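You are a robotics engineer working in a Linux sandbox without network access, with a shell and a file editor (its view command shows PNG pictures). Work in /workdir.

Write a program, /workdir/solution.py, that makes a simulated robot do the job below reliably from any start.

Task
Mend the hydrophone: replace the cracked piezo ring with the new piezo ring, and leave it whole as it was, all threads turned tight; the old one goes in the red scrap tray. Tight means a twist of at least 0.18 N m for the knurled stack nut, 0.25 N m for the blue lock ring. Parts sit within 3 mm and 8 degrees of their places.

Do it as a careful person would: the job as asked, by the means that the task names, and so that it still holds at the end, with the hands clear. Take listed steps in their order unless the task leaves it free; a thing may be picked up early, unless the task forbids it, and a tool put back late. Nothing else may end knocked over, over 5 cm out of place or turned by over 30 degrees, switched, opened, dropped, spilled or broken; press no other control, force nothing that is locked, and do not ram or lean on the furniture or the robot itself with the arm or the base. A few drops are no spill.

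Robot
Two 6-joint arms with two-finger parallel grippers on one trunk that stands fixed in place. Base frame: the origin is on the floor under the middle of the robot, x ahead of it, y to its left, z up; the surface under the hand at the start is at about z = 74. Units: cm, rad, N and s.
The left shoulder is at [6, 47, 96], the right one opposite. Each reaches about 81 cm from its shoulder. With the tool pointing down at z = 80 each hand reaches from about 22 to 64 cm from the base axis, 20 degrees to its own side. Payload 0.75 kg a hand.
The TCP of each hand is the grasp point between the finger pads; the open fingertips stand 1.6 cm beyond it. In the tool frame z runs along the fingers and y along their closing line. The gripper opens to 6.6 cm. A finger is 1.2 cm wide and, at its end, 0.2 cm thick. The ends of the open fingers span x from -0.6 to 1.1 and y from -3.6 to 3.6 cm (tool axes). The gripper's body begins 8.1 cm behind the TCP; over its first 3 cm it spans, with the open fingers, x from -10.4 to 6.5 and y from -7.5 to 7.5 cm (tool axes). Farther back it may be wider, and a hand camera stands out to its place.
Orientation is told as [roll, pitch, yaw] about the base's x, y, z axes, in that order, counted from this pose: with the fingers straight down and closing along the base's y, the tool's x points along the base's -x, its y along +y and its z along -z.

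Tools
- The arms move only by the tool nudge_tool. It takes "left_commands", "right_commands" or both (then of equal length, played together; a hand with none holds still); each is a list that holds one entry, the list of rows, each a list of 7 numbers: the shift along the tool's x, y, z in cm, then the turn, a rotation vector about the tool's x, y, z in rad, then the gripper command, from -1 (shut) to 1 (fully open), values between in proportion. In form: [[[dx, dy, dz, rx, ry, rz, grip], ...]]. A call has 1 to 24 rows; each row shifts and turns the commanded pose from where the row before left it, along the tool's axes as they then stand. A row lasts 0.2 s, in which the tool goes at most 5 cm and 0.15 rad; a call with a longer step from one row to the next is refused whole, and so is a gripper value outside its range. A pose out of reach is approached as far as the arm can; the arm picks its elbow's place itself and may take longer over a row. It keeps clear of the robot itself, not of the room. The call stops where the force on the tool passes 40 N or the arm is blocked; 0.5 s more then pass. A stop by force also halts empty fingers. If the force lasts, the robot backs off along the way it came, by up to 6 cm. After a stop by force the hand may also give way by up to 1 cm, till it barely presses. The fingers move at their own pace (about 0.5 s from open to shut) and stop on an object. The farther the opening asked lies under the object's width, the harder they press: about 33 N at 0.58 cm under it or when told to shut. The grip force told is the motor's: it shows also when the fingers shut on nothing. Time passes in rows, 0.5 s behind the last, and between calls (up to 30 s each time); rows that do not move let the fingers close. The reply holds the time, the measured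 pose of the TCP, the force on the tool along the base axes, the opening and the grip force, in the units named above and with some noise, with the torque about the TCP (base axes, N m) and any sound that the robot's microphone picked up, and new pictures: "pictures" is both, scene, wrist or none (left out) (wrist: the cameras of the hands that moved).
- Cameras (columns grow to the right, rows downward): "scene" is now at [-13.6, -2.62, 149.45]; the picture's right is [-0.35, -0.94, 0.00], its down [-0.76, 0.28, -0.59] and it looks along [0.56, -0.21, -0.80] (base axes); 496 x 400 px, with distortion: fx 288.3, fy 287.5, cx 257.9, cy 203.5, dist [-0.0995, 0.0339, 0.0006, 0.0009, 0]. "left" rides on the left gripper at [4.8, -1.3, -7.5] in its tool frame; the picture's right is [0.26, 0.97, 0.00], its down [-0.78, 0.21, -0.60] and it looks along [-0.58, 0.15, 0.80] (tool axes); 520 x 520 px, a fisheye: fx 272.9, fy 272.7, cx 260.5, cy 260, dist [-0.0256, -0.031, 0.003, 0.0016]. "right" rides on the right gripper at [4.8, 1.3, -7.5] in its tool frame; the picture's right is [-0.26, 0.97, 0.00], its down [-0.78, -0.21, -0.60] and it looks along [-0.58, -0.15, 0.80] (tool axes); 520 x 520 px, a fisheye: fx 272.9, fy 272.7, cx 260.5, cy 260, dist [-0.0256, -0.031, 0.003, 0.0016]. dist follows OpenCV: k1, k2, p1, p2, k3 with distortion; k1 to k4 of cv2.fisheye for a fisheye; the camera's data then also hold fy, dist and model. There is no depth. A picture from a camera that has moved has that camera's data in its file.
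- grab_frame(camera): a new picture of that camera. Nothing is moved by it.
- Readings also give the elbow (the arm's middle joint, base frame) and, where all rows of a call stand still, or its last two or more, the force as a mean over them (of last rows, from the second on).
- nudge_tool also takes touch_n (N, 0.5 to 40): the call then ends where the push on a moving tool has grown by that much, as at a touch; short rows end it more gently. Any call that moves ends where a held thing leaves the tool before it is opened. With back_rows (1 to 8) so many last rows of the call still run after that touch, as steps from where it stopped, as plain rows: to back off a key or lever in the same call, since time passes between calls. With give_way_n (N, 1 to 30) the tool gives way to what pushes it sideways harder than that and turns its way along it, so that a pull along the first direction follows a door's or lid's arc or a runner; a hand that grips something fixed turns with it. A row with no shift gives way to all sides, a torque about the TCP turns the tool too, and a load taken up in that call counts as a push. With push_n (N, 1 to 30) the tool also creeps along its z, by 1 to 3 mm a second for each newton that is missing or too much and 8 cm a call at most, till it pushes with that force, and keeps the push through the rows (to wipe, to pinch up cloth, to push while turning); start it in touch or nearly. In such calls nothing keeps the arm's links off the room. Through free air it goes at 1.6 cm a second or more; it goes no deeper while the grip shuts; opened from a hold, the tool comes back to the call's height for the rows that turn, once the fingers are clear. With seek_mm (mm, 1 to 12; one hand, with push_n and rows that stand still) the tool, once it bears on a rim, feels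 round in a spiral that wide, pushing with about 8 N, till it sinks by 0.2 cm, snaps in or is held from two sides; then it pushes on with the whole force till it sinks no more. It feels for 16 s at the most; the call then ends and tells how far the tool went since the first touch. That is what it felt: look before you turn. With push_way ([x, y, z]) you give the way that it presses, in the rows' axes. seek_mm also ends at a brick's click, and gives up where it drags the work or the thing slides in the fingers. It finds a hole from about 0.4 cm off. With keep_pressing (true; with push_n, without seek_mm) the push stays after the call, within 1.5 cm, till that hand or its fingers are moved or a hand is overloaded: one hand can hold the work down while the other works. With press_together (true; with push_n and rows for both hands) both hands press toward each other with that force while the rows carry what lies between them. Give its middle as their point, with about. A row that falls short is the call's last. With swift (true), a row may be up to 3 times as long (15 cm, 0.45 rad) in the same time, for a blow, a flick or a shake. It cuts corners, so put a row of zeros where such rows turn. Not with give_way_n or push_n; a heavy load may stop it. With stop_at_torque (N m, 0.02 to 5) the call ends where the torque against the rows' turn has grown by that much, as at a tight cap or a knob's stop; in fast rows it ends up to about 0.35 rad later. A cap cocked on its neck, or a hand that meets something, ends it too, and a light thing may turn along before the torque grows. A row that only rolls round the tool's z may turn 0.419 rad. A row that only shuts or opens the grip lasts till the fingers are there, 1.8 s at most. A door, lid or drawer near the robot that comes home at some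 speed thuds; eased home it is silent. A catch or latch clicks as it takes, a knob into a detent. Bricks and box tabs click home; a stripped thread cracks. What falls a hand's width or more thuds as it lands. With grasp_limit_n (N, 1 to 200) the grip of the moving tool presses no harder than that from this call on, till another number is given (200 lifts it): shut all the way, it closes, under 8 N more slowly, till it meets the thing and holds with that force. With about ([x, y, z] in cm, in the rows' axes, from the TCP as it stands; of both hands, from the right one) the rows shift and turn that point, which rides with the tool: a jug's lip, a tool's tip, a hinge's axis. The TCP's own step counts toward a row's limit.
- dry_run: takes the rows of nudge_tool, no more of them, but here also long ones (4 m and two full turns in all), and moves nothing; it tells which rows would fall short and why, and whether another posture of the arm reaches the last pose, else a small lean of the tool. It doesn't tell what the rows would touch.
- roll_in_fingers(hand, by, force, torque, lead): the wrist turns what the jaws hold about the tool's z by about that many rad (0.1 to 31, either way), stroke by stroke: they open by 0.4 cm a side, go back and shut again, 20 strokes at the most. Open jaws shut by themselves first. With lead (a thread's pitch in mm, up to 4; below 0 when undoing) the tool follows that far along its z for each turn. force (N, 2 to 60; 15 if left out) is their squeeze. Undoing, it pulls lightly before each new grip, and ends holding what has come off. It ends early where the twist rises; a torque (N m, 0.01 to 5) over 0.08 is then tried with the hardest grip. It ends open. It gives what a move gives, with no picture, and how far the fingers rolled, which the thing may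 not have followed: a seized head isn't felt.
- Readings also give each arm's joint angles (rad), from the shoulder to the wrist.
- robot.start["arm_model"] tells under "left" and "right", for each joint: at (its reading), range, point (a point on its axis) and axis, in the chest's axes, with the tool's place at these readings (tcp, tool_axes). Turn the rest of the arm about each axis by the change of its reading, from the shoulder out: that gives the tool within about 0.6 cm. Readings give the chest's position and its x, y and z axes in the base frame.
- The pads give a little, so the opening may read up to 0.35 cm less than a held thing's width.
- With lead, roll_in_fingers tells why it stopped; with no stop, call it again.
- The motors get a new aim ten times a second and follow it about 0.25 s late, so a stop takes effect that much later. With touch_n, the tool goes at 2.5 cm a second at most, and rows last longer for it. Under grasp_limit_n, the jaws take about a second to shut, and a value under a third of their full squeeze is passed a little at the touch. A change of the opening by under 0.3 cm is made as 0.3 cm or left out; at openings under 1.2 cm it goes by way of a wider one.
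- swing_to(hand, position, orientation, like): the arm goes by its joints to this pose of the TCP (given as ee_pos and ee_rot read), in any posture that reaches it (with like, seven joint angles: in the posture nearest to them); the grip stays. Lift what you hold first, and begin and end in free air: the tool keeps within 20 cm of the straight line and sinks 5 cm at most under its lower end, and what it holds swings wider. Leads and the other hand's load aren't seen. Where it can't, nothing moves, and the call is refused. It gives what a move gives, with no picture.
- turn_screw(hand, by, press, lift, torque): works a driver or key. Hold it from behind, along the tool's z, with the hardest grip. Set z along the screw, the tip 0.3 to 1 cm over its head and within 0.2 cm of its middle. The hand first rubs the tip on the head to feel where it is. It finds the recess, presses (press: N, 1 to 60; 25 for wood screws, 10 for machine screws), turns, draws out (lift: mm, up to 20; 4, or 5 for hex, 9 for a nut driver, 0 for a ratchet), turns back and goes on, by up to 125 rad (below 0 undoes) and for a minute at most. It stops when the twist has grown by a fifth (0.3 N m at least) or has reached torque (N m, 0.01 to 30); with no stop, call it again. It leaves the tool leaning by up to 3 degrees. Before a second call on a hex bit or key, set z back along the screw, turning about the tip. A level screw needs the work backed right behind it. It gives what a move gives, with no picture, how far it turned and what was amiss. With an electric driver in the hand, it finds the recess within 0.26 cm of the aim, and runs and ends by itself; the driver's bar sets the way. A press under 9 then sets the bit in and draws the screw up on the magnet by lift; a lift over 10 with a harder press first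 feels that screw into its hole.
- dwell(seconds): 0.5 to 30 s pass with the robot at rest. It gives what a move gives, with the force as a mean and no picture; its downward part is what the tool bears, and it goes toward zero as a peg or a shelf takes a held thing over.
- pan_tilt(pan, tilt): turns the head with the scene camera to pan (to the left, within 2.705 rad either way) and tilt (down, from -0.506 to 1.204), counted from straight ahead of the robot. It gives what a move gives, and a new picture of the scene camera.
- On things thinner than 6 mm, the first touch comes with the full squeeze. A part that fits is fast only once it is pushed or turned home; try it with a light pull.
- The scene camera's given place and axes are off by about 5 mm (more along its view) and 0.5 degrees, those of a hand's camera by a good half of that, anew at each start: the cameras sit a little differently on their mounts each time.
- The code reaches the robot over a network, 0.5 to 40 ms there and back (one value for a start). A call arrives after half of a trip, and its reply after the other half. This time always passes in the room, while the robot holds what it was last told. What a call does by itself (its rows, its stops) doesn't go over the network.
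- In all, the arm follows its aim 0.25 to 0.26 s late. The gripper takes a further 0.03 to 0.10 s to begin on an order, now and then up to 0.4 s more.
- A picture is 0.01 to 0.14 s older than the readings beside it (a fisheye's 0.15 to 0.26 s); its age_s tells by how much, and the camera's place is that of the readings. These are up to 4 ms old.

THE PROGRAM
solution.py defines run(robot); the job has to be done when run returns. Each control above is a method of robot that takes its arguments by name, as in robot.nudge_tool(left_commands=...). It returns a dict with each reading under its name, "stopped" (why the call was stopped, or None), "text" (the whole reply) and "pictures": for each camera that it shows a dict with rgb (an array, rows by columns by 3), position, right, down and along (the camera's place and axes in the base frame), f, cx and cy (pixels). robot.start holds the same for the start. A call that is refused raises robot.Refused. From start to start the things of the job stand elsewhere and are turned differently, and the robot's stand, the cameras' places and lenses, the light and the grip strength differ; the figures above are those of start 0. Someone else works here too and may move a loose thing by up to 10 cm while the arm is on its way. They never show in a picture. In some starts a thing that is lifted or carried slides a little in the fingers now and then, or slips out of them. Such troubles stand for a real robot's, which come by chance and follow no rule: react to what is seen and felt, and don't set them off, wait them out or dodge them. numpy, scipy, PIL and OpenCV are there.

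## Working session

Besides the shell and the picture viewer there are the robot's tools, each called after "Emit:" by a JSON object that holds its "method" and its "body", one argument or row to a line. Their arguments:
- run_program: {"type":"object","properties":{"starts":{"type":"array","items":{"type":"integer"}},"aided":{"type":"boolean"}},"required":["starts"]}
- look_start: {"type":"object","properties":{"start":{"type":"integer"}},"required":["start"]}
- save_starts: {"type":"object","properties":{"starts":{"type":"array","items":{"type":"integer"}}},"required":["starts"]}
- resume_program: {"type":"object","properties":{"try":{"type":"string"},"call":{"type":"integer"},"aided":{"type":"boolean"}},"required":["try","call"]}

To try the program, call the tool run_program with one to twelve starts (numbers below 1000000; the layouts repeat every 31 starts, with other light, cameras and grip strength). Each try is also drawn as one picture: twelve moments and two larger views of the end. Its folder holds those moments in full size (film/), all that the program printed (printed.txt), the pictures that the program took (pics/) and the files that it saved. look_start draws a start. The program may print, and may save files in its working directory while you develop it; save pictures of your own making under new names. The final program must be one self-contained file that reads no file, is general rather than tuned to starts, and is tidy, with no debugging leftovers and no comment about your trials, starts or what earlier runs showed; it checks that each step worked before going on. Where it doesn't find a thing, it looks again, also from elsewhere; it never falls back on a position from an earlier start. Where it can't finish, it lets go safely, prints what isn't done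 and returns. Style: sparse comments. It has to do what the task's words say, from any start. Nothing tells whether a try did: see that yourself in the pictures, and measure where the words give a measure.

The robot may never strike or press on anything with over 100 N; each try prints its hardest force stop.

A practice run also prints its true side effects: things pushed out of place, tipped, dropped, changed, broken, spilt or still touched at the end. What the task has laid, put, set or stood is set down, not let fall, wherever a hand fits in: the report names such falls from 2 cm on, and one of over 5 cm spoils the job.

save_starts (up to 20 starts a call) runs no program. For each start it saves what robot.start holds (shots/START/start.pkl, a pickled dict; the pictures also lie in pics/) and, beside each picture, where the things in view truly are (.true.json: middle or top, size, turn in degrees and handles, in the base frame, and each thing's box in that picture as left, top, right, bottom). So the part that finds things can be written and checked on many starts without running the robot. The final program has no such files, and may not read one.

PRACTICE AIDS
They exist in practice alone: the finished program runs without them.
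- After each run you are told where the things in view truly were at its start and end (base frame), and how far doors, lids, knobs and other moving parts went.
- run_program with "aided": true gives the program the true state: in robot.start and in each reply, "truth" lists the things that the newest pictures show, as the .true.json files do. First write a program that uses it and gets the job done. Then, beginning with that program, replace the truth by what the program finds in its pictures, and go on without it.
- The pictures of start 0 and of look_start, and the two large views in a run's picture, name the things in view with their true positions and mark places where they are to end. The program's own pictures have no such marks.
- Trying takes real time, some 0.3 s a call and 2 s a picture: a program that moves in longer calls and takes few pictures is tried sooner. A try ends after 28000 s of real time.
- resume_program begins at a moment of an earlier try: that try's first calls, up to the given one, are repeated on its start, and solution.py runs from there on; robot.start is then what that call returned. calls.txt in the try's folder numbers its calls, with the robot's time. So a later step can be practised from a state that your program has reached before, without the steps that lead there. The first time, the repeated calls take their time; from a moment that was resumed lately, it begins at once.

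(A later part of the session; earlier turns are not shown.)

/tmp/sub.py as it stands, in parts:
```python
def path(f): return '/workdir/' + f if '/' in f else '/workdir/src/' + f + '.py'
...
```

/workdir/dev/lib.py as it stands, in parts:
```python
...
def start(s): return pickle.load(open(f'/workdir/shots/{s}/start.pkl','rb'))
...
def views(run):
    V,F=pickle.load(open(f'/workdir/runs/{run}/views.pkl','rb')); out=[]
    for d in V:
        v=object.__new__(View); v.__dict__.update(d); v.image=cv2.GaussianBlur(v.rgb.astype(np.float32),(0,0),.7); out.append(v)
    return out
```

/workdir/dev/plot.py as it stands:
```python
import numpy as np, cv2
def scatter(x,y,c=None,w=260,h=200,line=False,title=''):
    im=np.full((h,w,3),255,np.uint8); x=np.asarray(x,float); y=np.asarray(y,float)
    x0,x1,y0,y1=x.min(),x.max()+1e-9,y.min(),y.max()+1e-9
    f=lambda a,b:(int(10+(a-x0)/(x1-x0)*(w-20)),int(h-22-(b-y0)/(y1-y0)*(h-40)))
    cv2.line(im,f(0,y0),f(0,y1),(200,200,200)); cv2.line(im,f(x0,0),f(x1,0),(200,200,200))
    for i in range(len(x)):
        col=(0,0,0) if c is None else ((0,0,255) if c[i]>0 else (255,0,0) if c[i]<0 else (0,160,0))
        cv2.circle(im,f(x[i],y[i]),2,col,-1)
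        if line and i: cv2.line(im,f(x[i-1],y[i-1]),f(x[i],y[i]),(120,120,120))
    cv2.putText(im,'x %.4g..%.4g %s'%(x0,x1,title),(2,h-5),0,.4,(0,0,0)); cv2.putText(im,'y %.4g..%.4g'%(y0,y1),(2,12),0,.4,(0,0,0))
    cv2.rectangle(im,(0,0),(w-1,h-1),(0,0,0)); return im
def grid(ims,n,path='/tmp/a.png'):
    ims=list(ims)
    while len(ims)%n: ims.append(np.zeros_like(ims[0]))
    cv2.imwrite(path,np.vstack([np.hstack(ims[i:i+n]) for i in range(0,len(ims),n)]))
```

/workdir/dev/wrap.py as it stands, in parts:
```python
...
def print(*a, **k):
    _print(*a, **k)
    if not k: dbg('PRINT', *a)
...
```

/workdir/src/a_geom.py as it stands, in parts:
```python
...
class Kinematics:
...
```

```bash
cd /workdir; for s in 16 19; do echo "#### $s"; grep -v "fit #\|strays" runs/039_start$s/dbg.txt | head -62 | cut -c1-200; done
```

```text
#### 16
Mon Dec 28 04:54:55 2026
   tray Tray(middle=array([60.07, 19.  , 74.  ]), angle=np.float32(1.128422)) 
   mount 1.00 [ 4.35  1.22 -9.16]
   joints right [52.47 -9.25 74.  ] [0.6 1.3 0.5 0.7 1.1] [-0.82 -0.06 -0.34  2.26 -1.68  2.31]
   joints right [52.47 -9.24 74.  ] [0.6 1.3 0.5 0.7 1.1] [-0.83 -0.06 -0.33  2.29 -1.69  2.3 ]
   tray Tray(middle=array([59.05, 19.33, 74.  ]), angle=np.float32(1.144169)) tray [58.0, 19.6, 75.2] y-115 t0
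   plan right [39. -4. 74.] -93 2.0 via [45.73 -6.62 74.  ] spots [ 36.  -13.5] [ 36. -21.] [ 43.5  -14.75] [47.25 -9.75] [ 36.   -27.25] [ 42.25 -22.25] [ 48.5  -17.25] [ 44.75 -27.25]
     settle #22 True [-0.04  0.06 -0.2 ] bias [ 0.09 -0.16  0.07]
     shift #23 to [52.57 -9.17 80.1 ] off [-0.16 -0.1  -0.17] F [1.6, 0.9, 2.7] None -127 t0
     settle #25 True [-0.14 -0.07 -0.12] bias [ 0.22 -0.07  0.39]
   grip #26 r [52.43 -9.26 78.49] yaw 46 F [3.2, 2.3, 0.4] T [-0.05, 0.14, -0.03] w 5.54
   joints right [39.48 -4.54 74.  ] [ 0.9  0.4 11.1  0.7  1.   1.3] [-1.14 -0.02 -0.39  3.15 -1.48  2.28]
   joints right [39.87 -4.2  74.  ] [0.8 0.4 1.1 1.  1.2 1.4] [-0.84  0.13 -0.66  2.31 -2.37  1.94]
   gland 324 body [39.4, -4.8, 79.5] y-127 t0
     settle #46 True [ 0.12 -0.08  0.13] bias [ 0.18 -0.04  0.34]
     shift #47 to [39.84 -4.24 80.1 ] off [ 0.14 -0.04  0.05] F [-0.4, -0.5, 1.6] None -127 t0
     settle #48 True [0.17 0.11 0.15] bias [ 0.12 -0.08  0.29]
   grip #49 r [40.   -4.17 78.74] yaw -10 F [0.4, 0.5, 0.9] T [0.26, 0.01, 0.02] w 5.59
   gland 88 body [39.0, -3.8, 79.5] y-6 t0
   mount 0.56 [ 4.53 -1.58 -8.98]
   joints left [38.74 -4.36 74.  ] [0.3 0.5 0.4 0.3 0.4] [ 0.25  0.01  0.17 -1.01  0.13  4.12]
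   joints left [38.74 -4.36 74.  ] [0.3 0.5 0.4 0.3 0.4] [ 0.25  0.01  0.18 -1.    0.14  4.15]
     settle #70 True [-0.15 -0.14 -0.  ] bias [ 0.18 -0.03  0.29]
     settle #71 True [-0.06  0.01  0.13] bias [ 0.2  -0.04  0.25]
   grip #72 r [40.19 10.55 74.54] yaw 60 F [-1.3, -3.7, 0.7] T [0.12, 0.02, -0.03] w 2.69
     settle #73 True [ 0.13 -0.04 -0.05] bias [ 0.2  -0.04  0.25]
     shift #74 to [ 44.99 -27.26  74.24] off [0.   0.   0.41] F [-5.7, -4.7, 13.1] piezo r [43.4, -27.3, 74.7] y-32 t0  y-6 t0
   laid new piezo ring [ 44.75 -27.25  74.  ]
   gland 88 body [39.0, -3.8, 79.5] y-6 t0
     settle #81 True [-0.06  0.08  0.01] bias [ 0.03  0.16 -0.09]
     settle #82 True [-0.03  0.09 -0.11] bias [ 0.04  0.13 -0.05]
   GRIP FAILED #83 l [39.85 -0.31 75.74] yaw 88 F [0.4, -0.4, 0.8] T [0.05, 0.08, 0.01] w 0.0
     shift #86 to [39.85  2.94 78.88] off [0.21 0.03 0.17] F [4.6, -4.2, -4.7] None  y-6 t0
   gland 90 body [39.0, -3.8, 79.5] y-6 t0
     settle #92 True [-0.07 -0.1   0.1 ] bias [ 0.07  0.16 -0.09]
     settle #93 True [0.09 0.04 0.05] bias [ 0.04  0.15 -0.1 ]
   GRIP FAILED #94 l [39.69 -0.25 75.8 ] yaw 90 F [-3.0, 2.8, 1.2] T [-0.01, 0.03, -0.03] w 0.0
     shift #97 to [39.61  2.95 78.88] off [ 0.17 -0.02  0.01] F [4.9, -4.5, -4.6] None  y-6 t0
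   gland 90 body [39.0, -3.8, 79.5] y-6 t0
     settle #103 True [ 0.15  0.   -0.08] bias [-0.01  0.15 -0.08]
     settle #104 True [-0.09  0.06 -0.01] bias [ 0.02  0.13 -0.07]
   GRIP FAILED #105 l [39.59 -0.27 75.8 ] yaw 90 F [-0.2, 2.0, 0.6] T [-0.04, -0.01, 0.0] w 0.0
     shift #108 to [39.6   2.97 78.88] off [ 0.15  0.06 -0.02] F [6.0, -4.2, -3.7] None  y-6 t0
   gland 90 body [39.0, -3.8, 79.5] y-6 t0
     settle #114 True [-0.02  0.08 -0.01] bias [ 0.03  0.1  -0.07]
     settle #115 True [-0.    0.04  0.09] bias [ 0.03  0.08 -0.1 ]
   GRIP FAILED #116 l [39.59 -0.31 75.9 ] yaw 90 F [-2.3, 3.2, 0.7] T [-0.01, 0.0, -0.02] w 0.0
     shift #119 to [39.61  2.95 78.88] off [0.04 0.1  0.02] F [5.1, -5.4, -5.4] None  y-6 t0
PRINT Trying again: the cable gland could not be gripped.
   tray Tray(middle=array([60.08, 19.01, 74.  ]), angle=np.float32(1.1284223)) 
   joints right [40.11 -4.37 74.  ] [0.7 0.5 0.2 0.4 0.7] [-0.84  0.3  -0.98  2.33 -2.28  2.18]
   joints right [40.11 -4.37 74.  ] [0.7 0.5 0.2 0.4 0.7] [-0.84  0.29 -0.98  2.33 -2.29  2.18]
   tray Tray(middle=array([57.45, 19.02, 74.  ]), angle=np.float32(1.1071488)) tray [58.0, 19.6, 75.2] y-115 t0
   plan right [38. -3. 74.] -93 2.0 via [39.05 -3.68 74.  ] spots [ 34.75 -27.25] [ 34.75 -19.75] [ 41.   -19.75] [ 34.75 -13.5 ] [ 47.25 -21.  ] [ 41.  -13.5] [ 47.25 -14.75] [46.  -8.5]
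     settle #146 True [-0.06 -0.07 -0.09] bias [ 0.15 -0.1  -0.14]
     shift #147 to [40.11 -4.41 80.1 ] off [ 0.07  0.03 -0.35] F [0.3, 1.1, 3.0] None  y-6 t0
     settle #149 True [-0.   -0.03 -0.29] bias [ 0.14 -0.09  0.33]
   grip #150 r [40.04 -4.47 78.34] yaw 53 F [3.4, 5.4, 0.4] T [0.07, -0.01, -0.02] w 5.52
   joints right [38.39 -3.57 74.  ] [0.9 0.6 0.8 1.3 0.6 1.1] [-0.86  0.24 -0.89  2.36 -2.47  2.23]
   joints right [38.38 -3.57 74.  ] [0.9 0.6 0.8 1.3 0.6 1.1] [-0.85  0.26 -0.93  2.36 -2.43  2.26]
   gland 88 body [37.3, -3.1, 79.5] y-7 t0
   joints left [37.06 -3.63 74.  ] [0.2 0.7 0.5 0.4 0.1] [ 0.26  0.09  0.07 -0.98  0.13  4.91]
#### 19
Mon Dec 28 04:54:21 2026
   tray Tray(middle=array([56.12,  4.07, 74.  ]), angle=np.float32(-1.3521274)) 
   mount 1.00 [ 4.62  1.64 -9.65]
   joints right [ 53.2  -13.57  74.  ] [0.7 0.8 0.5 0.7 0.7] [ 0.36  0.06 -0.56 -0.95 -1.16 -2.47]
   joints right [ 53.19 -13.57  74.  ] [0.7 0.8 0.6 0.6 0.7] [ 0.34  0.06 -0.56 -0.91 -1.15 -2.44]
   tray Tray(middle=array([56.45,  4.14, 74.  ]), angle=np.float32(-1.3439975)) tray [55.6, 3.9, 75.2] y-77 t0
   plan right [ 37. -14.  74.] -99 2.0 via [45.1  -1.78 74.  ] spots [ 48.5 -21. ] [ 48.5 -31. ] [ 47.25 -37.25] [ 42.25 -29.75] [ 39.75 -23.5 ] [ 41.   -37.25] [ 37.25 -32.25] [ 34.75 -27.25]
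     settle #20 True [ 0.04  0.04 -0.21] bias [-0.02 -0.02  0.07]
     shift #21 to [ 53.34 -13.43  80.1 ] off [ 0.04 -0.05 -0.16] F [-0.3, 1.2, 1.9] None -129 t0
     settle #22 True [-0.   -0.04 -0.25] bias [-0.02  0.    0.16]
   grip #23 r [ 53.32 -13.46  78.35] yaw 49 F [2.7, 2.0, 0.2] T [0.03, 0.21, 0.03] w 5.58
   joints right [ 36.8  -14.23  74.  ] [0.9 0.3 0.8 0.9 1.  1.2] [ 0.33 -0.08 -0.22 -0.88 -2.24 -2.65]
   joints right [ 36.79 -14.24  74.  ] [1.  0.3 1.2 0.9 0.9 1.2] [ 0.33 -0.04 -0.3  -0.88 -2.13 -2.6 ]
   gland 322 body [36.6, -14.9, 79.5] y-129 t0
     settle #44 True [-0.02 -0.11  0.11] bias [-0.01  0.04  0.12]
     shift #45 to [ 36.79 -14.29  80.1 ] off [ 0.03 -0.07  0.25] F [1.6, 0.5, 1.9] None -129 t0
     settle #46 True [ 0.06 -0.04  0.27] bias [-0.03  0.05 -0.07]
   grip #47 r [ 36.85 -14.29  78.88] yaw -13 F [1.2, 1.2, 3.5] T [-0.32, 0.21, 0.01] w 5.6
   gland 82 body [36.3, -13.9, 79.5] y-14 t0
   mount 0.90 [ 4.24 -1.27 -8.82]
   joints left [ 36.08 -14.91  74.  ] [0.1 0.8 0.3 0.3 0.5] [-0.5  -0.26  0.09  1.93 -0.18 -1.26]
   joints left [ 36.09 -14.91  74.  ] [0.1 0.8 0.3 0.3 0.4] [-0.5  -0.25  0.09  1.93 -0.18 -1.21]
     settle #68 True [-0.   -0.04 -0.01] bias [-0.03  0.06 -0.06]
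     settle #69 True [-0.02 -0.02 -0.09] bias [-0.02  0.07 -0.03]
   grip #70 r [ 45.99 -14.15  74.35] yaw 50 F [0.9, 2.1, 0.0] T [0.02, -0.05, -0.04] w 2.72
     settle #71 True [-0.17  0.03  0.16] bias [-0.02  0.07 -0.03]
     shift #72 to [ 34.77 -27.23  74.05] off [-0.11  0.    0.22] F [-4.1, -0.6, 5.9] piezo r [33.7, -27.4, 74.7] y-24 t0 y-14 t0
   laid new piezo ring [ 34.64 -27.25  74.  ]
   gland 82 body [36.3, -13.9, 79.5] y-14 t0
     settle #78 True [ 0.04 -0.05 -0.08] bias [-0.01  0.02  0.03]
     settle #80 True [-0.15  0.   -0.13] bias [0.11 0.07 0.1 ]
   GRIP FAILED #81 l [ 37.38 -11.03  75.67] yaw 82 F [1.0, -1.8, -1.5] T [0.07, 0.1, -0.05] w 0.0
     shift #84 to [37.87 -7.82 78.88] off [ 0.35  0.12 -0.19] F [7.6, -8.6, -4.3] None y-17 t0
   gland 78 body [36.4, -14.1, 79.5] y-17 t0
     settle #93 True [ 0.04  0.09 -0.13] bias [-0.04  0.06  0.35]
     settle #95 True [-0.05 -0.08 -0.01] bias [0.05 0.13 0.02]
   GRIP FAILED #96 l [ 37.69 -11.36  75.82] yaw 78 F [-6.9, 7.5, 1.0] T [-0.03, -0.04, 0.09] w 0.0
     shift #99 to [38.38 -8.07 78.88] off [ 0.22  0.15 -0.07] F [7.5, -7.4, -5.3] None y-21 t0
   gland 74 body [36.5, -14.2, 79.5] y-21 t0
     settle #105 True [ 0.04 -0.03 -0.06] bias [0.04 0.14 0.05]
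     settle #106 True [ 0.04 -0.01 -0.04] bias [0.02 0.14 0.06]
   GRIP FAILED #107 l [ 38.08 -11.47  75.74] yaw 74 F [-6.8, 7.8, 2.7] T [-0.07, -0.01, 0.03] w 0.0
     shift #110 to [38.92 -8.33 78.88] off [ 0.24  0.24 -0.28] F [7.9, -9.0, -5.5] None y-21 t0
   gland 74 body [36.5, -14.2, 79.5] y-21 t0
     settle #116 True [ 0.06 -0.09 -0.09] bias [0.   0.17 0.09]
     settle #119 True [ 0.01 -0.02  0.1 ] bias [-0.01  0.24 -0.38]
   GRIP FAILED #120 l [ 38.06 -11.48  75.91] yaw 73 F [0.0, -0.3, 1.6] T [0.09, 0.08, -0.05] w 0.0
     shift #123 to [38.92 -8.29 78.88] off [ 0.21  0.31 -0.56] F [8.6, -8.5, -4.2] None y-21 t0
PRINT Trying again: the cable gland could not be gripped.
   tray Tray(middle=array([56.15,  4.06, 74.  ]), angle=np.float32(-1.3521274)) 
   joints right [ 37.08 -14.78  74.  ] [1.7 1.  0.8 0.6 0.9] [ 0.38  0.02 -0.43 -1.   -1.91 -2.88]
   joints right [ 37.06 -14.78  74.  ] [0.4 0.5 0.5 0.7 0.8] [ 0.36 -0.03 -0.32 -0.97 -2.   -2.85]
   tray Tray(middle=array([55.43,  2.7 , 74.  ]), angle=np.float32(-1.34732)) tray [55.6, 3.9, 75.2] y-77 t0
   plan right [ 37. -14.  74.] -99 2.0 via [ 37.03 -14.39  74.  ] spots [ 47.25 -14.75] [ 48.5 -26. ] [ 48.5  -34.75] [ 43.5  -29.75] [ 43.5  -37.25] [ 38.5 -33.5] [ 38.5  -39.75] [ 29.75 -21.  ]
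     settle #150 True [-0.05  0.13  0.  ] bias [-0.    0.03 -0.03]
     shift #151 to [ 37.08 -14.79  80.1 ] off [0.06 0.11 0.13] F [1.1, 1.5, 1.9] None y-21 t0
     settle #152 True [-0.01  0.03  0.19] bias [ 0.    0.02 -0.1 ]
   grip #153 r [ 37.09 -14.77  78.79] yaw 46 F [1.4, 1.8, 0.2] T [-0.17, 0.01, -0.03] w 5.6
   joints right [ 37.14 -14.47  74.  ] [1.  0.7 1.5 0.8 1.1 0.8] [ 0.34 -0.03 -0.31 -0.9  -2.18 -2.77]
   joints right [ 37.13 -14.47  74.  ] [1.  0.7 0.7 0.8 1.1 1. ] [ 0.33 -0.07 -0.23 -0.89 -2.26 -2.79]
   gland 72 body [36.6, -14.0, 79.5] y-22 t0
     settle #172 True [0.03 0.1  0.09] bias [-0.01 -0.02 -0.13]
```

```bash
cd /workdir; python - <<'EOF'
import sys; sys.path.insert(0,'dev')
from lib import *
S=start(0)
for a in ('left','right'): print(Kinematics(S,a).axes.round(2), Kinematics(S,a).range.T)
EOF
for s in 5; do echo "#### $s"; grep -v "strays\|settle\|shift" runs/039_start$s/dbg.txt | sed -n 1,75p | cut -c1-170; done
```

```text
[[ 0.    0.   -1.  ]
 [ 0.81  0.58  0.  ]
 [ 0.81  0.58  0.  ]
 [-0.58  0.81  0.06]
 [ 0.81  0.58  0.  ]
 [ 0.01 -0.02  1.  ]] [[-3.054 -1.815  0.035 -3.054 -1.833 -3.054]
 [ 3.054  1.222  3.107  3.054  2.199  3.054]]
[[ 0.    0.    1.  ]
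 [-0.22  0.98  0.  ]
 [-0.22  0.98  0.  ]
 [ 0.97  0.22 -0.09]
 [-0.22  0.98 -0.  ]
 [-0.02 -0.   -1.  ]] [[-3.054 -1.815  0.035 -3.054 -1.833 -3.054]
 [ 3.054  1.222  3.107  3.054  2.199  3.054]]
#### 5
Mon Dec 28 04:53:52 2026
   tray Tray(middle=array([53.34,  9.16, 74.  ]), angle=np.float32(0.11065725)) 
   mount 1.00 [ 4.16  1.01 -9.12]
     fit #5 h12.6 [45.18 -2.14 73.99] tilt [-0.8  0.4] s 0.74
     fit #7 h12.6 [45.26 -2.11 73.97] tilt [-0.9  0.4] s 0.70
     fit #9 h12.6 [45.24 -2.32 73.95] tilt [-1.   0.6] s 0.74
     fit #11 h12.6 [44.4  -2.1  74.28] tilt [2.3 0.2] s 0.60
     fit #13 h12.6 [45.09 -2.2  73.97] tilt [-0.7  0.7] s 0.73
   joints right [44.96 -1.93 74.  ] [0.2 1.2 0.1 1.3 0.7] [-0.62  0.03 -0.1   1.7  -0.14  1.39]
     fit #5 h12.6 [44.87 -1.74 73.99] tilt [ 0.4 -0.9] s 0.74
     fit #7 h12.6 [44.97 -1.72 73.97] tilt [ 0.3 -0.8] s 0.69
     fit #9 h12.6 [44.93 -1.81 74.02] tilt [ 0.1 -0.6] s 0.73
     fit #11 h12.6 [44.87 -1.73 73.98] tilt [ 0.4 -0.8] s 0.70
     fit #13 h12.6 [44.89 -1.71 73.97] tilt [ 0.2 -1. ] s 0.73
   joints right [44.96 -1.99 74.  ] [0.3 1.  0.2 0.2 0.7] [-0.59 -0.   -0.13  1.59  0.01  1.8 ]
   tray Tray(middle=array([53.01,  9.99, 74.  ]), angle=np.float32(0.104876876)) tray [52.4, 9.2, 75.2] y6 t0
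     fit #18 h1.4 [46.36 20.72 72.95] tilt [-2.9  0.8] s 0.83
     fit #18 h1.4 [68.75 22.5  74.  ] tilt [0. 0.] s 0.00
     fit #18 h1.4 [63.76 23.77 74.65] tilt [ 0.  -0.1] s 0.35
     fit #18 h1.4 [31.  0. 74.] tilt [0. 0.] s 0.00
   plan right [40. -5. 74.] -93 2.0 via [42.48 -3.5  74.  ] spots [ 48.5  -12.25] [ 48.5  -22.25] [ 44.75 -27.25] [ 41.   -17.25] [ 39.75 -24.75] [ 36.   -14.75] [ 34.75 
     fit #21 h7.8 [44.75 -2.21 79.  ] tilt [1.2 0.8] s 0.67
   grip #27 r [45.07 -1.97 78.63] yaw 50 F [6.7, 9.0, 0.3] T [-0.02, 0.32, 0.05] w 5.54
     fit #33 h12.6 [40.32 -5.15 74.05] tilt [ 0.2 -0.5] s 0.66
     fit #35 h12.6 [40.19 -5.21 74.11] tilt [ 0.5 -0.3] s 0.64
     fit #37 h12.6 [41.74 -4.36 71.51] tilt [-2.2 -2.7] s 0.51
     fit #39 h12.6 [40.38 -5.12 74.03] tilt [-0.1 -1. ] s 0.65
     fit #41 h12.6 [40.46 -5.09 74.13] tilt [-0.2 -1. ] s 0.64
     fit #43 h12.6 [40.37 -5.09 74.18] tilt [ 0.4 -0.7] s 0.63
   joints right [40.01 -5.61 74.  ] [0.7 1.5 9.8 1.1 1.  1.5] [-0.89 -0.26  0.32  2.4   0.69  2.8 ]
     fit #33 h12.6 [39.69 -5.5  74.05] tilt [ 1.4 -0.3] s 0.66
     fit #35 h12.6 [39.56 -5.55 74.14] tilt [ 1.7 -0.1] s 0.66
     fit #37 h12.6 [39.58 -5.46 73.99] tilt [ 1.4 -0.9] s 0.73
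     fit #39 h12.6 [39.75 -5.48 74.04] tilt [ 1.1 -0.8] s 0.66
     fit #41 h12.6 [39.84 -5.46 74.13] tilt [ 1.  -0.9] s 0.64
     fit #43 h12.6 [39.75 -5.45 74.18] tilt [ 1.6 -0.6] s 0.61
   joints right [40.33 -5.33 74.  ] [0.6 1.4 0.2 1.1 1.2 1.5] [-0.63 -0.13  0.09  1.68 -0.03  2.39]
   gland 64 body [40.7, -4.9, 79.5] y-32 t0
     fit #45 h7.8 [40.14 -5.43 78.95] tilt [1.  0.3] s 0.64
   grip #49 r [40.32 -5.33 78.7 ] yaw 39 F [-1.8, -2.3, -0.2] T [0.24, 0.03, -0.01] w 5.59
     fit #55 h7.8 [40.33 -5.18 78.97] tilt [ 0.6 -1.9] s 0.66
   gland 86 body [40.6, -5.0, 79.5] y-9 t0
   mount 0.50 [ 4.45 -1.19 -8.48]
     fit #58 h12.6 [41.22 -5.69 72.22] tilt [-2.5 -1.1] s 0.62
     fit #60 h12.6 [41.16 -5.72 72.41] tilt [-2.4 -1.7] s 0.64
     fit #62 h12.6 [41.04 -5.89 72.19] tilt [-2.6 -0.8] s 0.61
     fit #64 h12.6 [41.08 -6.01 72.23] tilt [-2.4 -1.5] s 0.59
     fit #66 h12.6 [41.01 -5.97 72.33] tilt [-2.5 -1.2] s 0.64
   joints left [40.98 -6.33 74.  ] [1.6 0.9 2.3 2.1 2.2] [-0.09 -1.46  0.13  0.57 -0.38  0.71]
     fit #58 h12.6 [41.67 -6.36 73.86] tilt [-3.   0.2] s 0.62
     fit #60 h12.6 [41.59 -6.25 74.08] tilt [-2.6 -0.2] s 0.64
     fit #62 h12.6 [41.51 -6.53 73.85] tilt [-3.1  0.4] s 0.62
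     fit #64 h12.6 [41.74 -6.39 73.76] tilt [-2.9 -0.7] s 0.58
     fit #66 h12.6 [41.53 -6.46 73.96] tilt [-2.9  0. ] s 0.65
   joints left [40.98 -6.34 74.  ] [1.6 1.  2.2 2.2 2.2] [-0.08 -1.47  0.14  0.54 -0.41  0.78]
     fit #58 h12.6 [41.66 -6.36 73.94] tilt [-2.9  0.5] s 0.62
     fit #60 h12.6 [41.6  -6.26 74.08] tilt [-2.6 -0.2] s 0.64
     fit #62 h12.6 [41.52 -6.52 73.86] tilt [-3.1  0.4] s 0.61
     fit #64 h12.6 [41.74 -6.39 73.77] tilt [-2.9 -0.5] s 0.59
     fit #66 h12.6 [41.53 -6.46 73.96] tilt [-2.9 -0. ] s 0.64
   joints left [40.98 -6.33 74.  ] [1.6 0.9 2.4 2.2 2.2] [-0.1  -1.44  0.12  0.59 -0.39  0.6 ]
PRINT Trying again: the holding hand could not measure the hydrophone.
   tray Tray(middle=array([53.35,  9.17, 74.  ]), angle=np.float32(0.09966867)) 
     fit #74 h12.6 [40.3  -5.27 74.04] tilt [ 0.5 -1.2] s 0.71
     fit #76 h12.6 [40.43 -5.38 74.08] tilt [ 0.1 -0.8] s 0.70
     fit #78 h12.6 [40.4  -5.38 74.09] tilt [ 0.1 -0.6] s 0.72
     fit #80 h12.6 [40.31 -5.31 74.02] tilt [ 0.4 -0.9] s 0.72
     fit #82 h12.6 [40.24 -5.46 74.03] tilt [ 0.7 -0.2] s 0.67
   joints right [40.39 -5.58 74.  ] [0.3 0.8 0.5 0.3 0.7] [-0.61 -0.17  0.16  1.64  0.04  2.43]
     fit #74 h12.6 [40.26 -5.35 74.05] tilt [ 0.6 -1.1] s 0.71
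     fit #76 h12.6 [40.39 -5.46 74.08] tilt [ 0.2 -0.7] s 0.70
     fit #78 h12.6 [40.36 -5.46 74.07] tilt [ 0.1 -0.5] s 0.71
     fit #80 h12.6 [40.27 -5.39 74.02] tilt [ 0.4 -0.8] s 0.71
     fit #82 h12.6 [40.19 -5.54 74.04] tilt [ 0.7 -0.1] s 0.67
   joints right [40.39 -5.58 74.  ] [0.3 0.8 0.5 0.3 0.7] [-0.61 -0.17  0.16  1.64  0.04  2.43]
```

```bash
cd /workdir; for s in 8 14 18 17 2 11 1 43 46; do echo "#### $s"; grep "joints left\|joints right\|mount\|plan\|grip #.* l \[.*w 1\|grip #.* r \[.*w 1\|FAILED\|PRINT\|!!" runs/039_start$s/dbg.txt | grep -v "torque grew" | uniq -w 30 | head -${N:-13} | cut -c1-150; done
```

```text
#### 8
   mount 1.00 [ 4.35  1.3  -9.34]
   joints right [ 49.7  -15.48  74.  ] [0.5 0.9 0.4 0.5 0.9] [-0.39 -0.03 -0.38  0.98  0.07  1.73]
   plan right [45. -9. 74.] -19 2.0 via [ 47.35 -12.24  74.  ] spots [ 48.5 -18.5] [ 48.5 -28.5] [ 47.25 -34.75] [ 41.   -19.75] [ 42.25 -27.25] [ 39.
   joints right [45.54 -9.52 74.  ] [0.4 0.6 0.5 1.  0.4 1.6] [-0.39 -0.21 -0.1   0.98 -0.48  1.73]
   joints right [45.54 -9.53 74.  ] [0.4 0.6 0.6 0.9 0.4 1.6] [-0.38 -0.21 -0.1   0.97 -0.49  1.73]
   grip #47 r [45.48 -9.58 78.34] yaw 112 F [1.2, 2.1, -0.1] T [-0.01, -0.11, 0.0] w 5.59
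   mount 0.98 [ 4.24 -1.51 -9.11]
   joints left [ 43.64 -10.32  74.  ] [0.3 0.1 0.3 0.1 0. ] [-1.16 -0.23 -0.01  4.78  1.53 -0.74]
   joints left [ 43.64 -10.31  74.  ] [0.3 0.2 0.3 0.2 0. ] [-1.16 -0.24 -0.    4.78  1.53 -0.73]
   GRIP FAILED #85 l [41.91 -7.81 75.76] yaw 156 F [-2.8, 5.9, 2.5] T [-0.01, 0.0, -0.06] w 0.0
   GRIP FAILED #102 l [42.35 -8.95 75.82] yaw 162 F [-3.4, 6.5, 0.8] T [-0.06, -0.05, -0.08] w 0.0
PRINT Trying again: the left hand cannot reach [ 41.8 -10.4  77.1].
   joints right [ 46.72 -11.05  74.  ] [0.2 0.9 0.5 0.4 0.6] [-0.37 -0.12 -0.27  0.95 -0.3   1.55]
#### 14
   mount 1.00 [ 4.72  1.35 -9.28]
   joints right [37.91 -3.68 74.  ] [0.5 0.7 0.4 0.6 0.7] [-0.45  0.01 -0.23  1.13 -0.96  1.4 ]
   joints right [37.91 -3.67 74.  ] [0.5 0.8 0.4 0.6 0.7] [-0.45  0.01 -0.23  1.14 -0.97  1.4 ]
   plan right [38. -4. 74.] -94 2.0 via [37.96 -3.84 74.  ] spots [ 48.5  -12.25] [ 48.5 -23.5] [ 44.75 -28.5 ] [ 41. -16.] [ 41.   -22.25] [ 36.  -13
   joints right [38.04 -3.53 74.  ] [0.7 0.5 0.7 0.8 0.7 1.2] [-0.39 -0.15  0.07  0.98 -1.58  1.21]
   joints right [38.05 -3.53 74.  ] [0.8 0.5 0.6 0.8 0.7 1.3] [-0.38 -0.15  0.07  0.97 -1.59  1.21]
   mount 0.94 [ 4.44 -1.38 -8.63]
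   joints left [37.55 -3.71 74.  ] [0.3 0.5 0.3 0.  0.2] [ 0.85 -0.07  0.57 -3.7   0.85  2.81]
   joints left [37.55 -3.72 74.  ] [0.3 0.5 0.3 0.  0.2] [ 0.85 -0.06  0.56 -3.69  0.85  2.83]
   GRIP FAILED #70 l [38.6   0.05 76.1 ] yaw 84 F [-0.4, 1.2, 1.3] T [0.03, 0.07, -0.02] w 0.0
   GRIP FAILED #81 l [39.77 -0.88 75.59] yaw 64 F [0.3, -0.9, 0.0] T [0.05, 0.06, 0.0] w 0.0
   GRIP FAILED #96 l [39.68 -0.87 75.67] yaw 62 F [-3.4, 2.5, -0.3] T [-0.03, -0.06, 0.09] w 0.0
   GRIP FAILED #107 l [39.73 -1.   75.82] yaw 64 F [-0.5, 0.6, -0.6] T [-0.04, -0.04, 0.04] w 0.0
#### 18
   mount 1.00 [ 4.36  1.18 -9.09]
   joints right [ 48.9  -14.38  74.  ] [1.  0.3 0.5 5.3 0.5] [ 0.05 -0.23  0.22 -0.18 -0.61  3.87]
   joints right [ 49.33 -14.18  74.  ] [0.6 0.9 0.4 0.3 0.3] [ 0.44  0.06 -0.24 -1.17 -1.13  2.26]
   plan right [ 41. -12.  74.] -95 2.0 via [ 45.16 -13.09  74.  ] spots [ 48.5  -19.75] [ 43.5  -24.75] [ 34.75 -19.75] [ 48.5  -29.75] [ 37.25 -27.25
   joints right [ 41.86 -12.33  74.  ] [0.8 0.7 1.  1.2 1.2 0.9] [ 0.59 -0.07  0.08 -1.58 -2.11  2.09]
   mount 0.98 [ 4.64 -1.24 -9.46]
   joints left [ 41.81 -13.02  74.  ] [0.2 0.3 0.3 0.6] [-0.37 -0.23  0.17  1.33 -0.06 -1.77]
   grip #79 l [42.42 -9.33 75.81] yaw 88 F [-0.4, 0.6, 0.6] T [0.05, 0.01, -0.03] w 1.15
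   !! #85 stopped in row 9 (left hand): the held thing left the tool None
PRINT Trying again: the right hand was stopped at [ 43.  -13.3  78.6]: stopped in row 9 (left hand): the held thing left the tool; the commanded pose 
   grip #102 l [42.68 -9.9  75.74] yaw 90 F [0.4, -0.3, 0.5] T [0.01, -0.05, 0.01] w 1.19
   !! #143 None pop
   grip #295 r [ 48.4  -29.55  74.5 ] yaw 132 F [-6.7, -2.0, 1.9] T [-0.04, -0.11, 0.02] w 2.68
#### 17
   mount 1.00 [ 4.42  1.22 -8.69]
   joints right [ 43.06 -20.6   74.  ] [  0.7 157.6  16.3  12.7   9.8] [-5.5  -0.08 -0.06 11.53  0.72 14.48]
   joints right [ 43.55 -21.73  74.  ] [1.2 1.7 0.7 2.9 0.5] [-0.94 -0.43  0.11  2.13  2.43 -0.91]
   plan right [ 36. -15.  74.] -100 2.0 via [ 39.77 -18.36  74.  ] spots [ 46.   -17.25] [ 29.75 -22.25] [ 39.75 -24.75] [ 33.5  -27.25] [ 47.25 -24.7
   joints right [ 35.55 -17.01  74.  ] [  0.8   1.7 112.6   0.6   2.1   1.7] [-4.5  -0.26  0.05  7.98  6.92  7.19]
   joints right [ 36.69 -15.75  74.  ] [0.7 4.9 4.5 0.6 0.7 1.9] [-0.94 -0.41 -0.02  2.12  2.94 -0.31]
   joints right [ 36.99 -15.46  74.  ] [0.7 0.7 0.6 1.  0.6 2.1] [-0.84 -0.54  0.19  1.9   1.81 -1.11]
   mount 0.77 [ 4.76 -1.27 -9.56]
   joints left [ 37.57 -15.88  74.  ] [0.6 0.8 0.4 0.7] [ 0.72  0.13  0.56 -2.35 -1.    1.94]
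   joints left [ 37.6  -15.92  74.  ] [0.6 0.9 0.8 0.6] [ 0.73  0.11  0.57 -2.35 -1.08  2.02]
   grip #92 l [ 37.9  -12.76  75.8 ] yaw 80 F [-3.0, 2.9, 0.1] T [-0.08, -0.01, 0.09] w 1.55
   !! #142 None pop
   grip #290 r [ 33.9  -27.31  74.4 ] yaw 135 F [0.5, 0.8, -0.2] T [-0.03, 0.11, 0.03] w 2.63
#### 2
   mount 1.00 [ 4.62  1.54 -9.08]
   joints right [45.09 -5.24 74.  ] [0.3 0.6 0.4 0.4 0.7] [-1.28  0.08 -0.29  3.51  2.29 -4.76]
   joints right [45.1  -5.23 74.  ] [0.3 0.6 0.4 0.4 0.7] [-1.28  0.08 -0.29  3.49  2.27 -4.75]
   plan right [45. -9. 74.] -91 2.0 via [45.05 -7.12 74.  ] spots [ 48.5 -21. ] [ 41. -21.] [ 34.75 -21.  ] [ 29.75 -18.5 ] [ 34.75 -14.75] [ 29.75 -1
   joints right [44.49 -8.51 74.  ] [0.9 1.2 0.4 1.5 1.2 1.2] [-1.38  0.08 -0.31  3.76  2.16 -4.28]
   joints right [44.49 -8.52 74.  ] [0.9 1.2 0.4 1.5 1.2 1.1] [-1.38  0.08 -0.3   3.76  2.16 -4.27]
   mount 0.98 [ 4.9  -1.45 -9.37]
   joints left [45.04 -8.82 74.  ] [0.3 0.3 0.4 0.3 0.5] [ 0.07 -0.2   0.63 -0.45  0.15 -1.67]
   grip #96 l [45.21 -5.49 75.68] yaw 86 F [-3.4, 3.0, 1.1] T [-0.07, -0.09, 0.05] w 1.54
   !! #146 None pop
   !! #231 stopped in row 5 (right hand): the held thing left the tool None
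PRINT Trying again: the right hand lost its load at [ 38.  -10.3  89. ].
   grip #283 r [ 38.09 -12.39  74.44] yaw 167 F [0.7, 0.0, 0.1] T [0.13, -0.05, 0.08] w 2.58
#### 11
   mount 1.00 [ 4.64 -1.15 -9.18]
   joints left [39.92  1.08 74.  ] [0.7 0.9 0.5 0.3 0.8] [ 0.33 -0.37  0.06 -0.95  0.39  3.12]
   joints left [39.91  1.09 74.  ] [0.6 0.9 0.7 0.3 0.8] [ 0.33 -0.36  0.05 -0.93  0.41  3.05]
   plan left [35.  1. 74.] 95 2.0 via [37.46  1.04 74.  ] spots [48.5  22.75] [47.25 15.25] [46.  9.] [41. 24.] [41.   15.25] [38.5  10.25] [36.  21.5
   joints left [36.01  1.5  74.  ] [2.  0.9 0.4 1.  1.6 1.3] [ 0.1  -0.48  0.23 -0.32  0.18  3.5 ]
   joints left [36.05  1.47 74.  ] [2.  0.7 0.4 1.  0.4 1.3] [ 0.13 -0.49  0.28 -0.42  0.05  3.4 ]
   mount 0.92 [ 4.65  0.95 -9.29]
   joints right [36.91  1.88 74.  ] [0.3 0.4 0.4 0.4 0.3] [ 0.55  0.13 -0.41 -0.95 -1.37 -0.19]
   joints right [36.92  1.89 74.  ] [0.3 0.4 0.4 0.5 0.3] [ 0.55  0.14 -0.43 -0.94 -1.36 -0.19]
   grip #76 r [36.63 -1.34 75.68] yaw -87 F [-2.2, -2.3, -0.6] T [0.02, -0.01, 0.0] w 1.52
   !! #120 None pop
   grip #137 l [36.22  1.94 84.4 ] yaw 161 F [6.1, -9.9, -0.9] T [0.07, 0.11, 0.11] w 2.48
   grip #141 l [36.21  2.   84.64] yaw 161 F [3.8, -7.2, 0.2] T [-0.04, 0.09, 0.11] w 2.48
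#### 1
   mount 1.00 [ 4.43  1.38 -8.96]
   joints right [44.78 -7.05 74.  ] [0.8 0.6 0.3 0.6 0.8] [-0.02 -0.08 -0.26  0.04  0.15  0.33]
   joints right [44.77 -7.06 74.  ] [0.8 0.6 0.3 0.6 0.8] [-0.02 -0.08 -0.26  0.04  0.15  0.33]
   plan right [45. -9. 74.] -19 1.5 via [44.89 -8.03 74.  ] spots [ 49.75 -18.5 ] [ 49.75 -29.75] [ 43.5  -22.25] [ 43.5 -28.5] [ 39.75 -18.5 ] [ 38.5
   joints right [44.67 -8.05 74.  ] [0.8 0.6 0.5 1.1 1.  0.9] [-0.02 -0.21  0.02  0.04 -0.4   0.49]
   joints right [44.67 -8.06 74.  ] [0.8 0.6 0.5 1.2 1.  1. ] [-0.02 -0.21  0.03  0.04 -0.4   0.48]
   mount 0.88 [ 4.16 -1.27 -8.82]
   joints left [44.91 -9.16 74.  ] [0.5 0.8 1.  0.4 0.6] [-0.74 -0.2  -0.04  2.62 -0.34 -0.99]
   grip #80 l [41.89 -7.6  75.62] yaw 156 F [-1.5, 2.6, 1.8] T [-0.07, 0.04, -0.04] w 1.55
   grip #112 r [45.02 -8.63 85.03] yaw 156 F [4.8, 3.9, 0.1] T [-0.05, 0.07, 0.02] w 4.22
   grip #124 r [45.2  -8.6  83.81] yaw 156 F [-5.5, -4.9, 1.3] T [0.1, -0.11, 0.01] w 3.58
   !! #125 None pop
   grip #183 r [45.36 -8.74 83.3 ] yaw 156 F [-3.9, -4.5, 0.2] T [0.09, -0.04, 0.06] w 2.67
#### 43
   mount 1.00 [ 5.01  1.54 -9.63]
   joints right [37.49 -8.15 74.  ] [0.6 0.5 0.3 0.3 0.6] [-0.42 -0.16 -0.1   1.02 -0.18 -0.7 ]
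   plan right [37. -8. 74.] -97 2.0 via [37.25 -8.07 74.  ] spots [ 48.5 -13.5] [ 48.5 -23.5] [ 47.25 -29.75] [ 42.25 -23.5 ] [ 42.25 -32.25] [ 38.5  
   joints right [37.57 -8.06 74.  ] [0.7 0.6 0.5 0.8 0.8 0.8] [-0.35 -0.22  0.01  0.85 -0.49 -0.63]
   mount 0.88 [ 4.64 -1.5  -9.42]
   joints left [37.46 -8.3  74.  ] [0.4 0.6 0.6 0.5 0.3] [-0.05  0.04 -0.06 -0.18  0.67 -0.63]
   joints left [37.46 -8.31 74.  ] [0.4 0.6 0.6 0.5 0.3] [-0.05  0.05 -0.07 -0.17  0.67 -0.6 ]
   grip #80 l [37.81 -4.82 75.75] yaw 86 F [-2.0, 2.9, 1.6] T [-0.03, 0.06, -0.05] w 1.2
   !! #125 None pop
   !! #137 None thud
PRINT DROPPED black cap [ 48.47 -23.47  74.  ] [ 43.05 -15.72  93.56] [52.3, -20.6, 75.9] 90 ring [47.9, -13.8, 74.7] y49 t0
PRINT LIES black cap {'name': 'black hydrophone cap', 'centre': [52.3, -20.6, 75.9], 'size': [3.7, 3.7, 7.0], 'yaw': -64.0, 'tilt': 90, 'foot_top_z': 
   !! #155 None thud
#### 46
   mount 1.00 [ 4.73 -1.35 -8.82]
   joints left [42.4  11.27 74.  ] [0.9 0.7 0.2 0.5 8.7] [-0.19 -0.05  0.03  0.49 -0.61 -1.99]
   joints left [42.39 11.36 74.  ] [0.5 1.  0.1 0.3 0.8] [-0.05  0.01 -0.04  0.16 -0.42 -2.  ]
   plan left [43. 11. 74.] 93 2.0 via [42.69 11.18 74.  ] spots [48.5 24. ] [39.75 21.5 ] [33.5 24. ] [33.5 16.5] [32.25 10.25] [28.5 21.5] [29.75  5.
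   joints left [42.71 11.14 74.  ] [0.8 0.9 0.4 0.7 0.9 0.9] [-0.2  -0.16  0.2   0.52 -0.71 -1.87]
   joints left [42.72 11.14 74.  ] [0.8 1.  0.5 0.8 1.  0.9] [-0.2  -0.16  0.2   0.52 -0.72 -1.86]
   mount 1.00 [ 4.26  1.34 -8.93]
   joints right [42.77 11.02 74.  ] [0.3 1.  0.5 0.5 0.6] [ 1.3   0.04  0.25 -4.75 -0.03  0.96]
   grip #71 r [42.84  7.52 75.79] yaw -88 F [-4.7, -4.8, 1.0] T [-0.01, -0.09, -0.13] w 1.14
   !! #113 None pop
   !! #125 None thud
PRINT DROPPED black cap [39.73 21.6  74.  ] [40.17 19.62 93.95] [39.8, 20.1, 77.5] 0 ring [48.3, 24.1, 74.7] y-15 t0
PRINT LIES black cap {'name': 'black hydrophone cap', 'centre': [39.8, 20.1, 77.5], 'size': [3.7, 3.7, 7.0], 'yaw': -124.0, 'tilt': 0, 'foot_top_z': [
```

```bash
cd /workdir/dev; cat > /tmp/q2.py <<'EOF'
import sys; sys.path.insert(0,'/workdir/dev')
from lib import *
ims=[]
for run in ('039_start5','039_start16','039_start17','039_start8'):
    V=[v for v in views(run) if v.side=='left'][:5]
    m=np.mean([v.rgb for v in V],0)
    for im in (V[0].rgb,V[-1].rgb,m):
        ims.append(cv2.resize((255*(im[...,::-1]/255.)**.7).astype(np.uint8),(400,400)))
cv2.imwrite('/tmp/a.png',np.vstack([np.hstack(ims[i:i+3]) for i in range(0,12,3)]))
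EOF
python /tmp/q2.py
```

```text
(no output)
```

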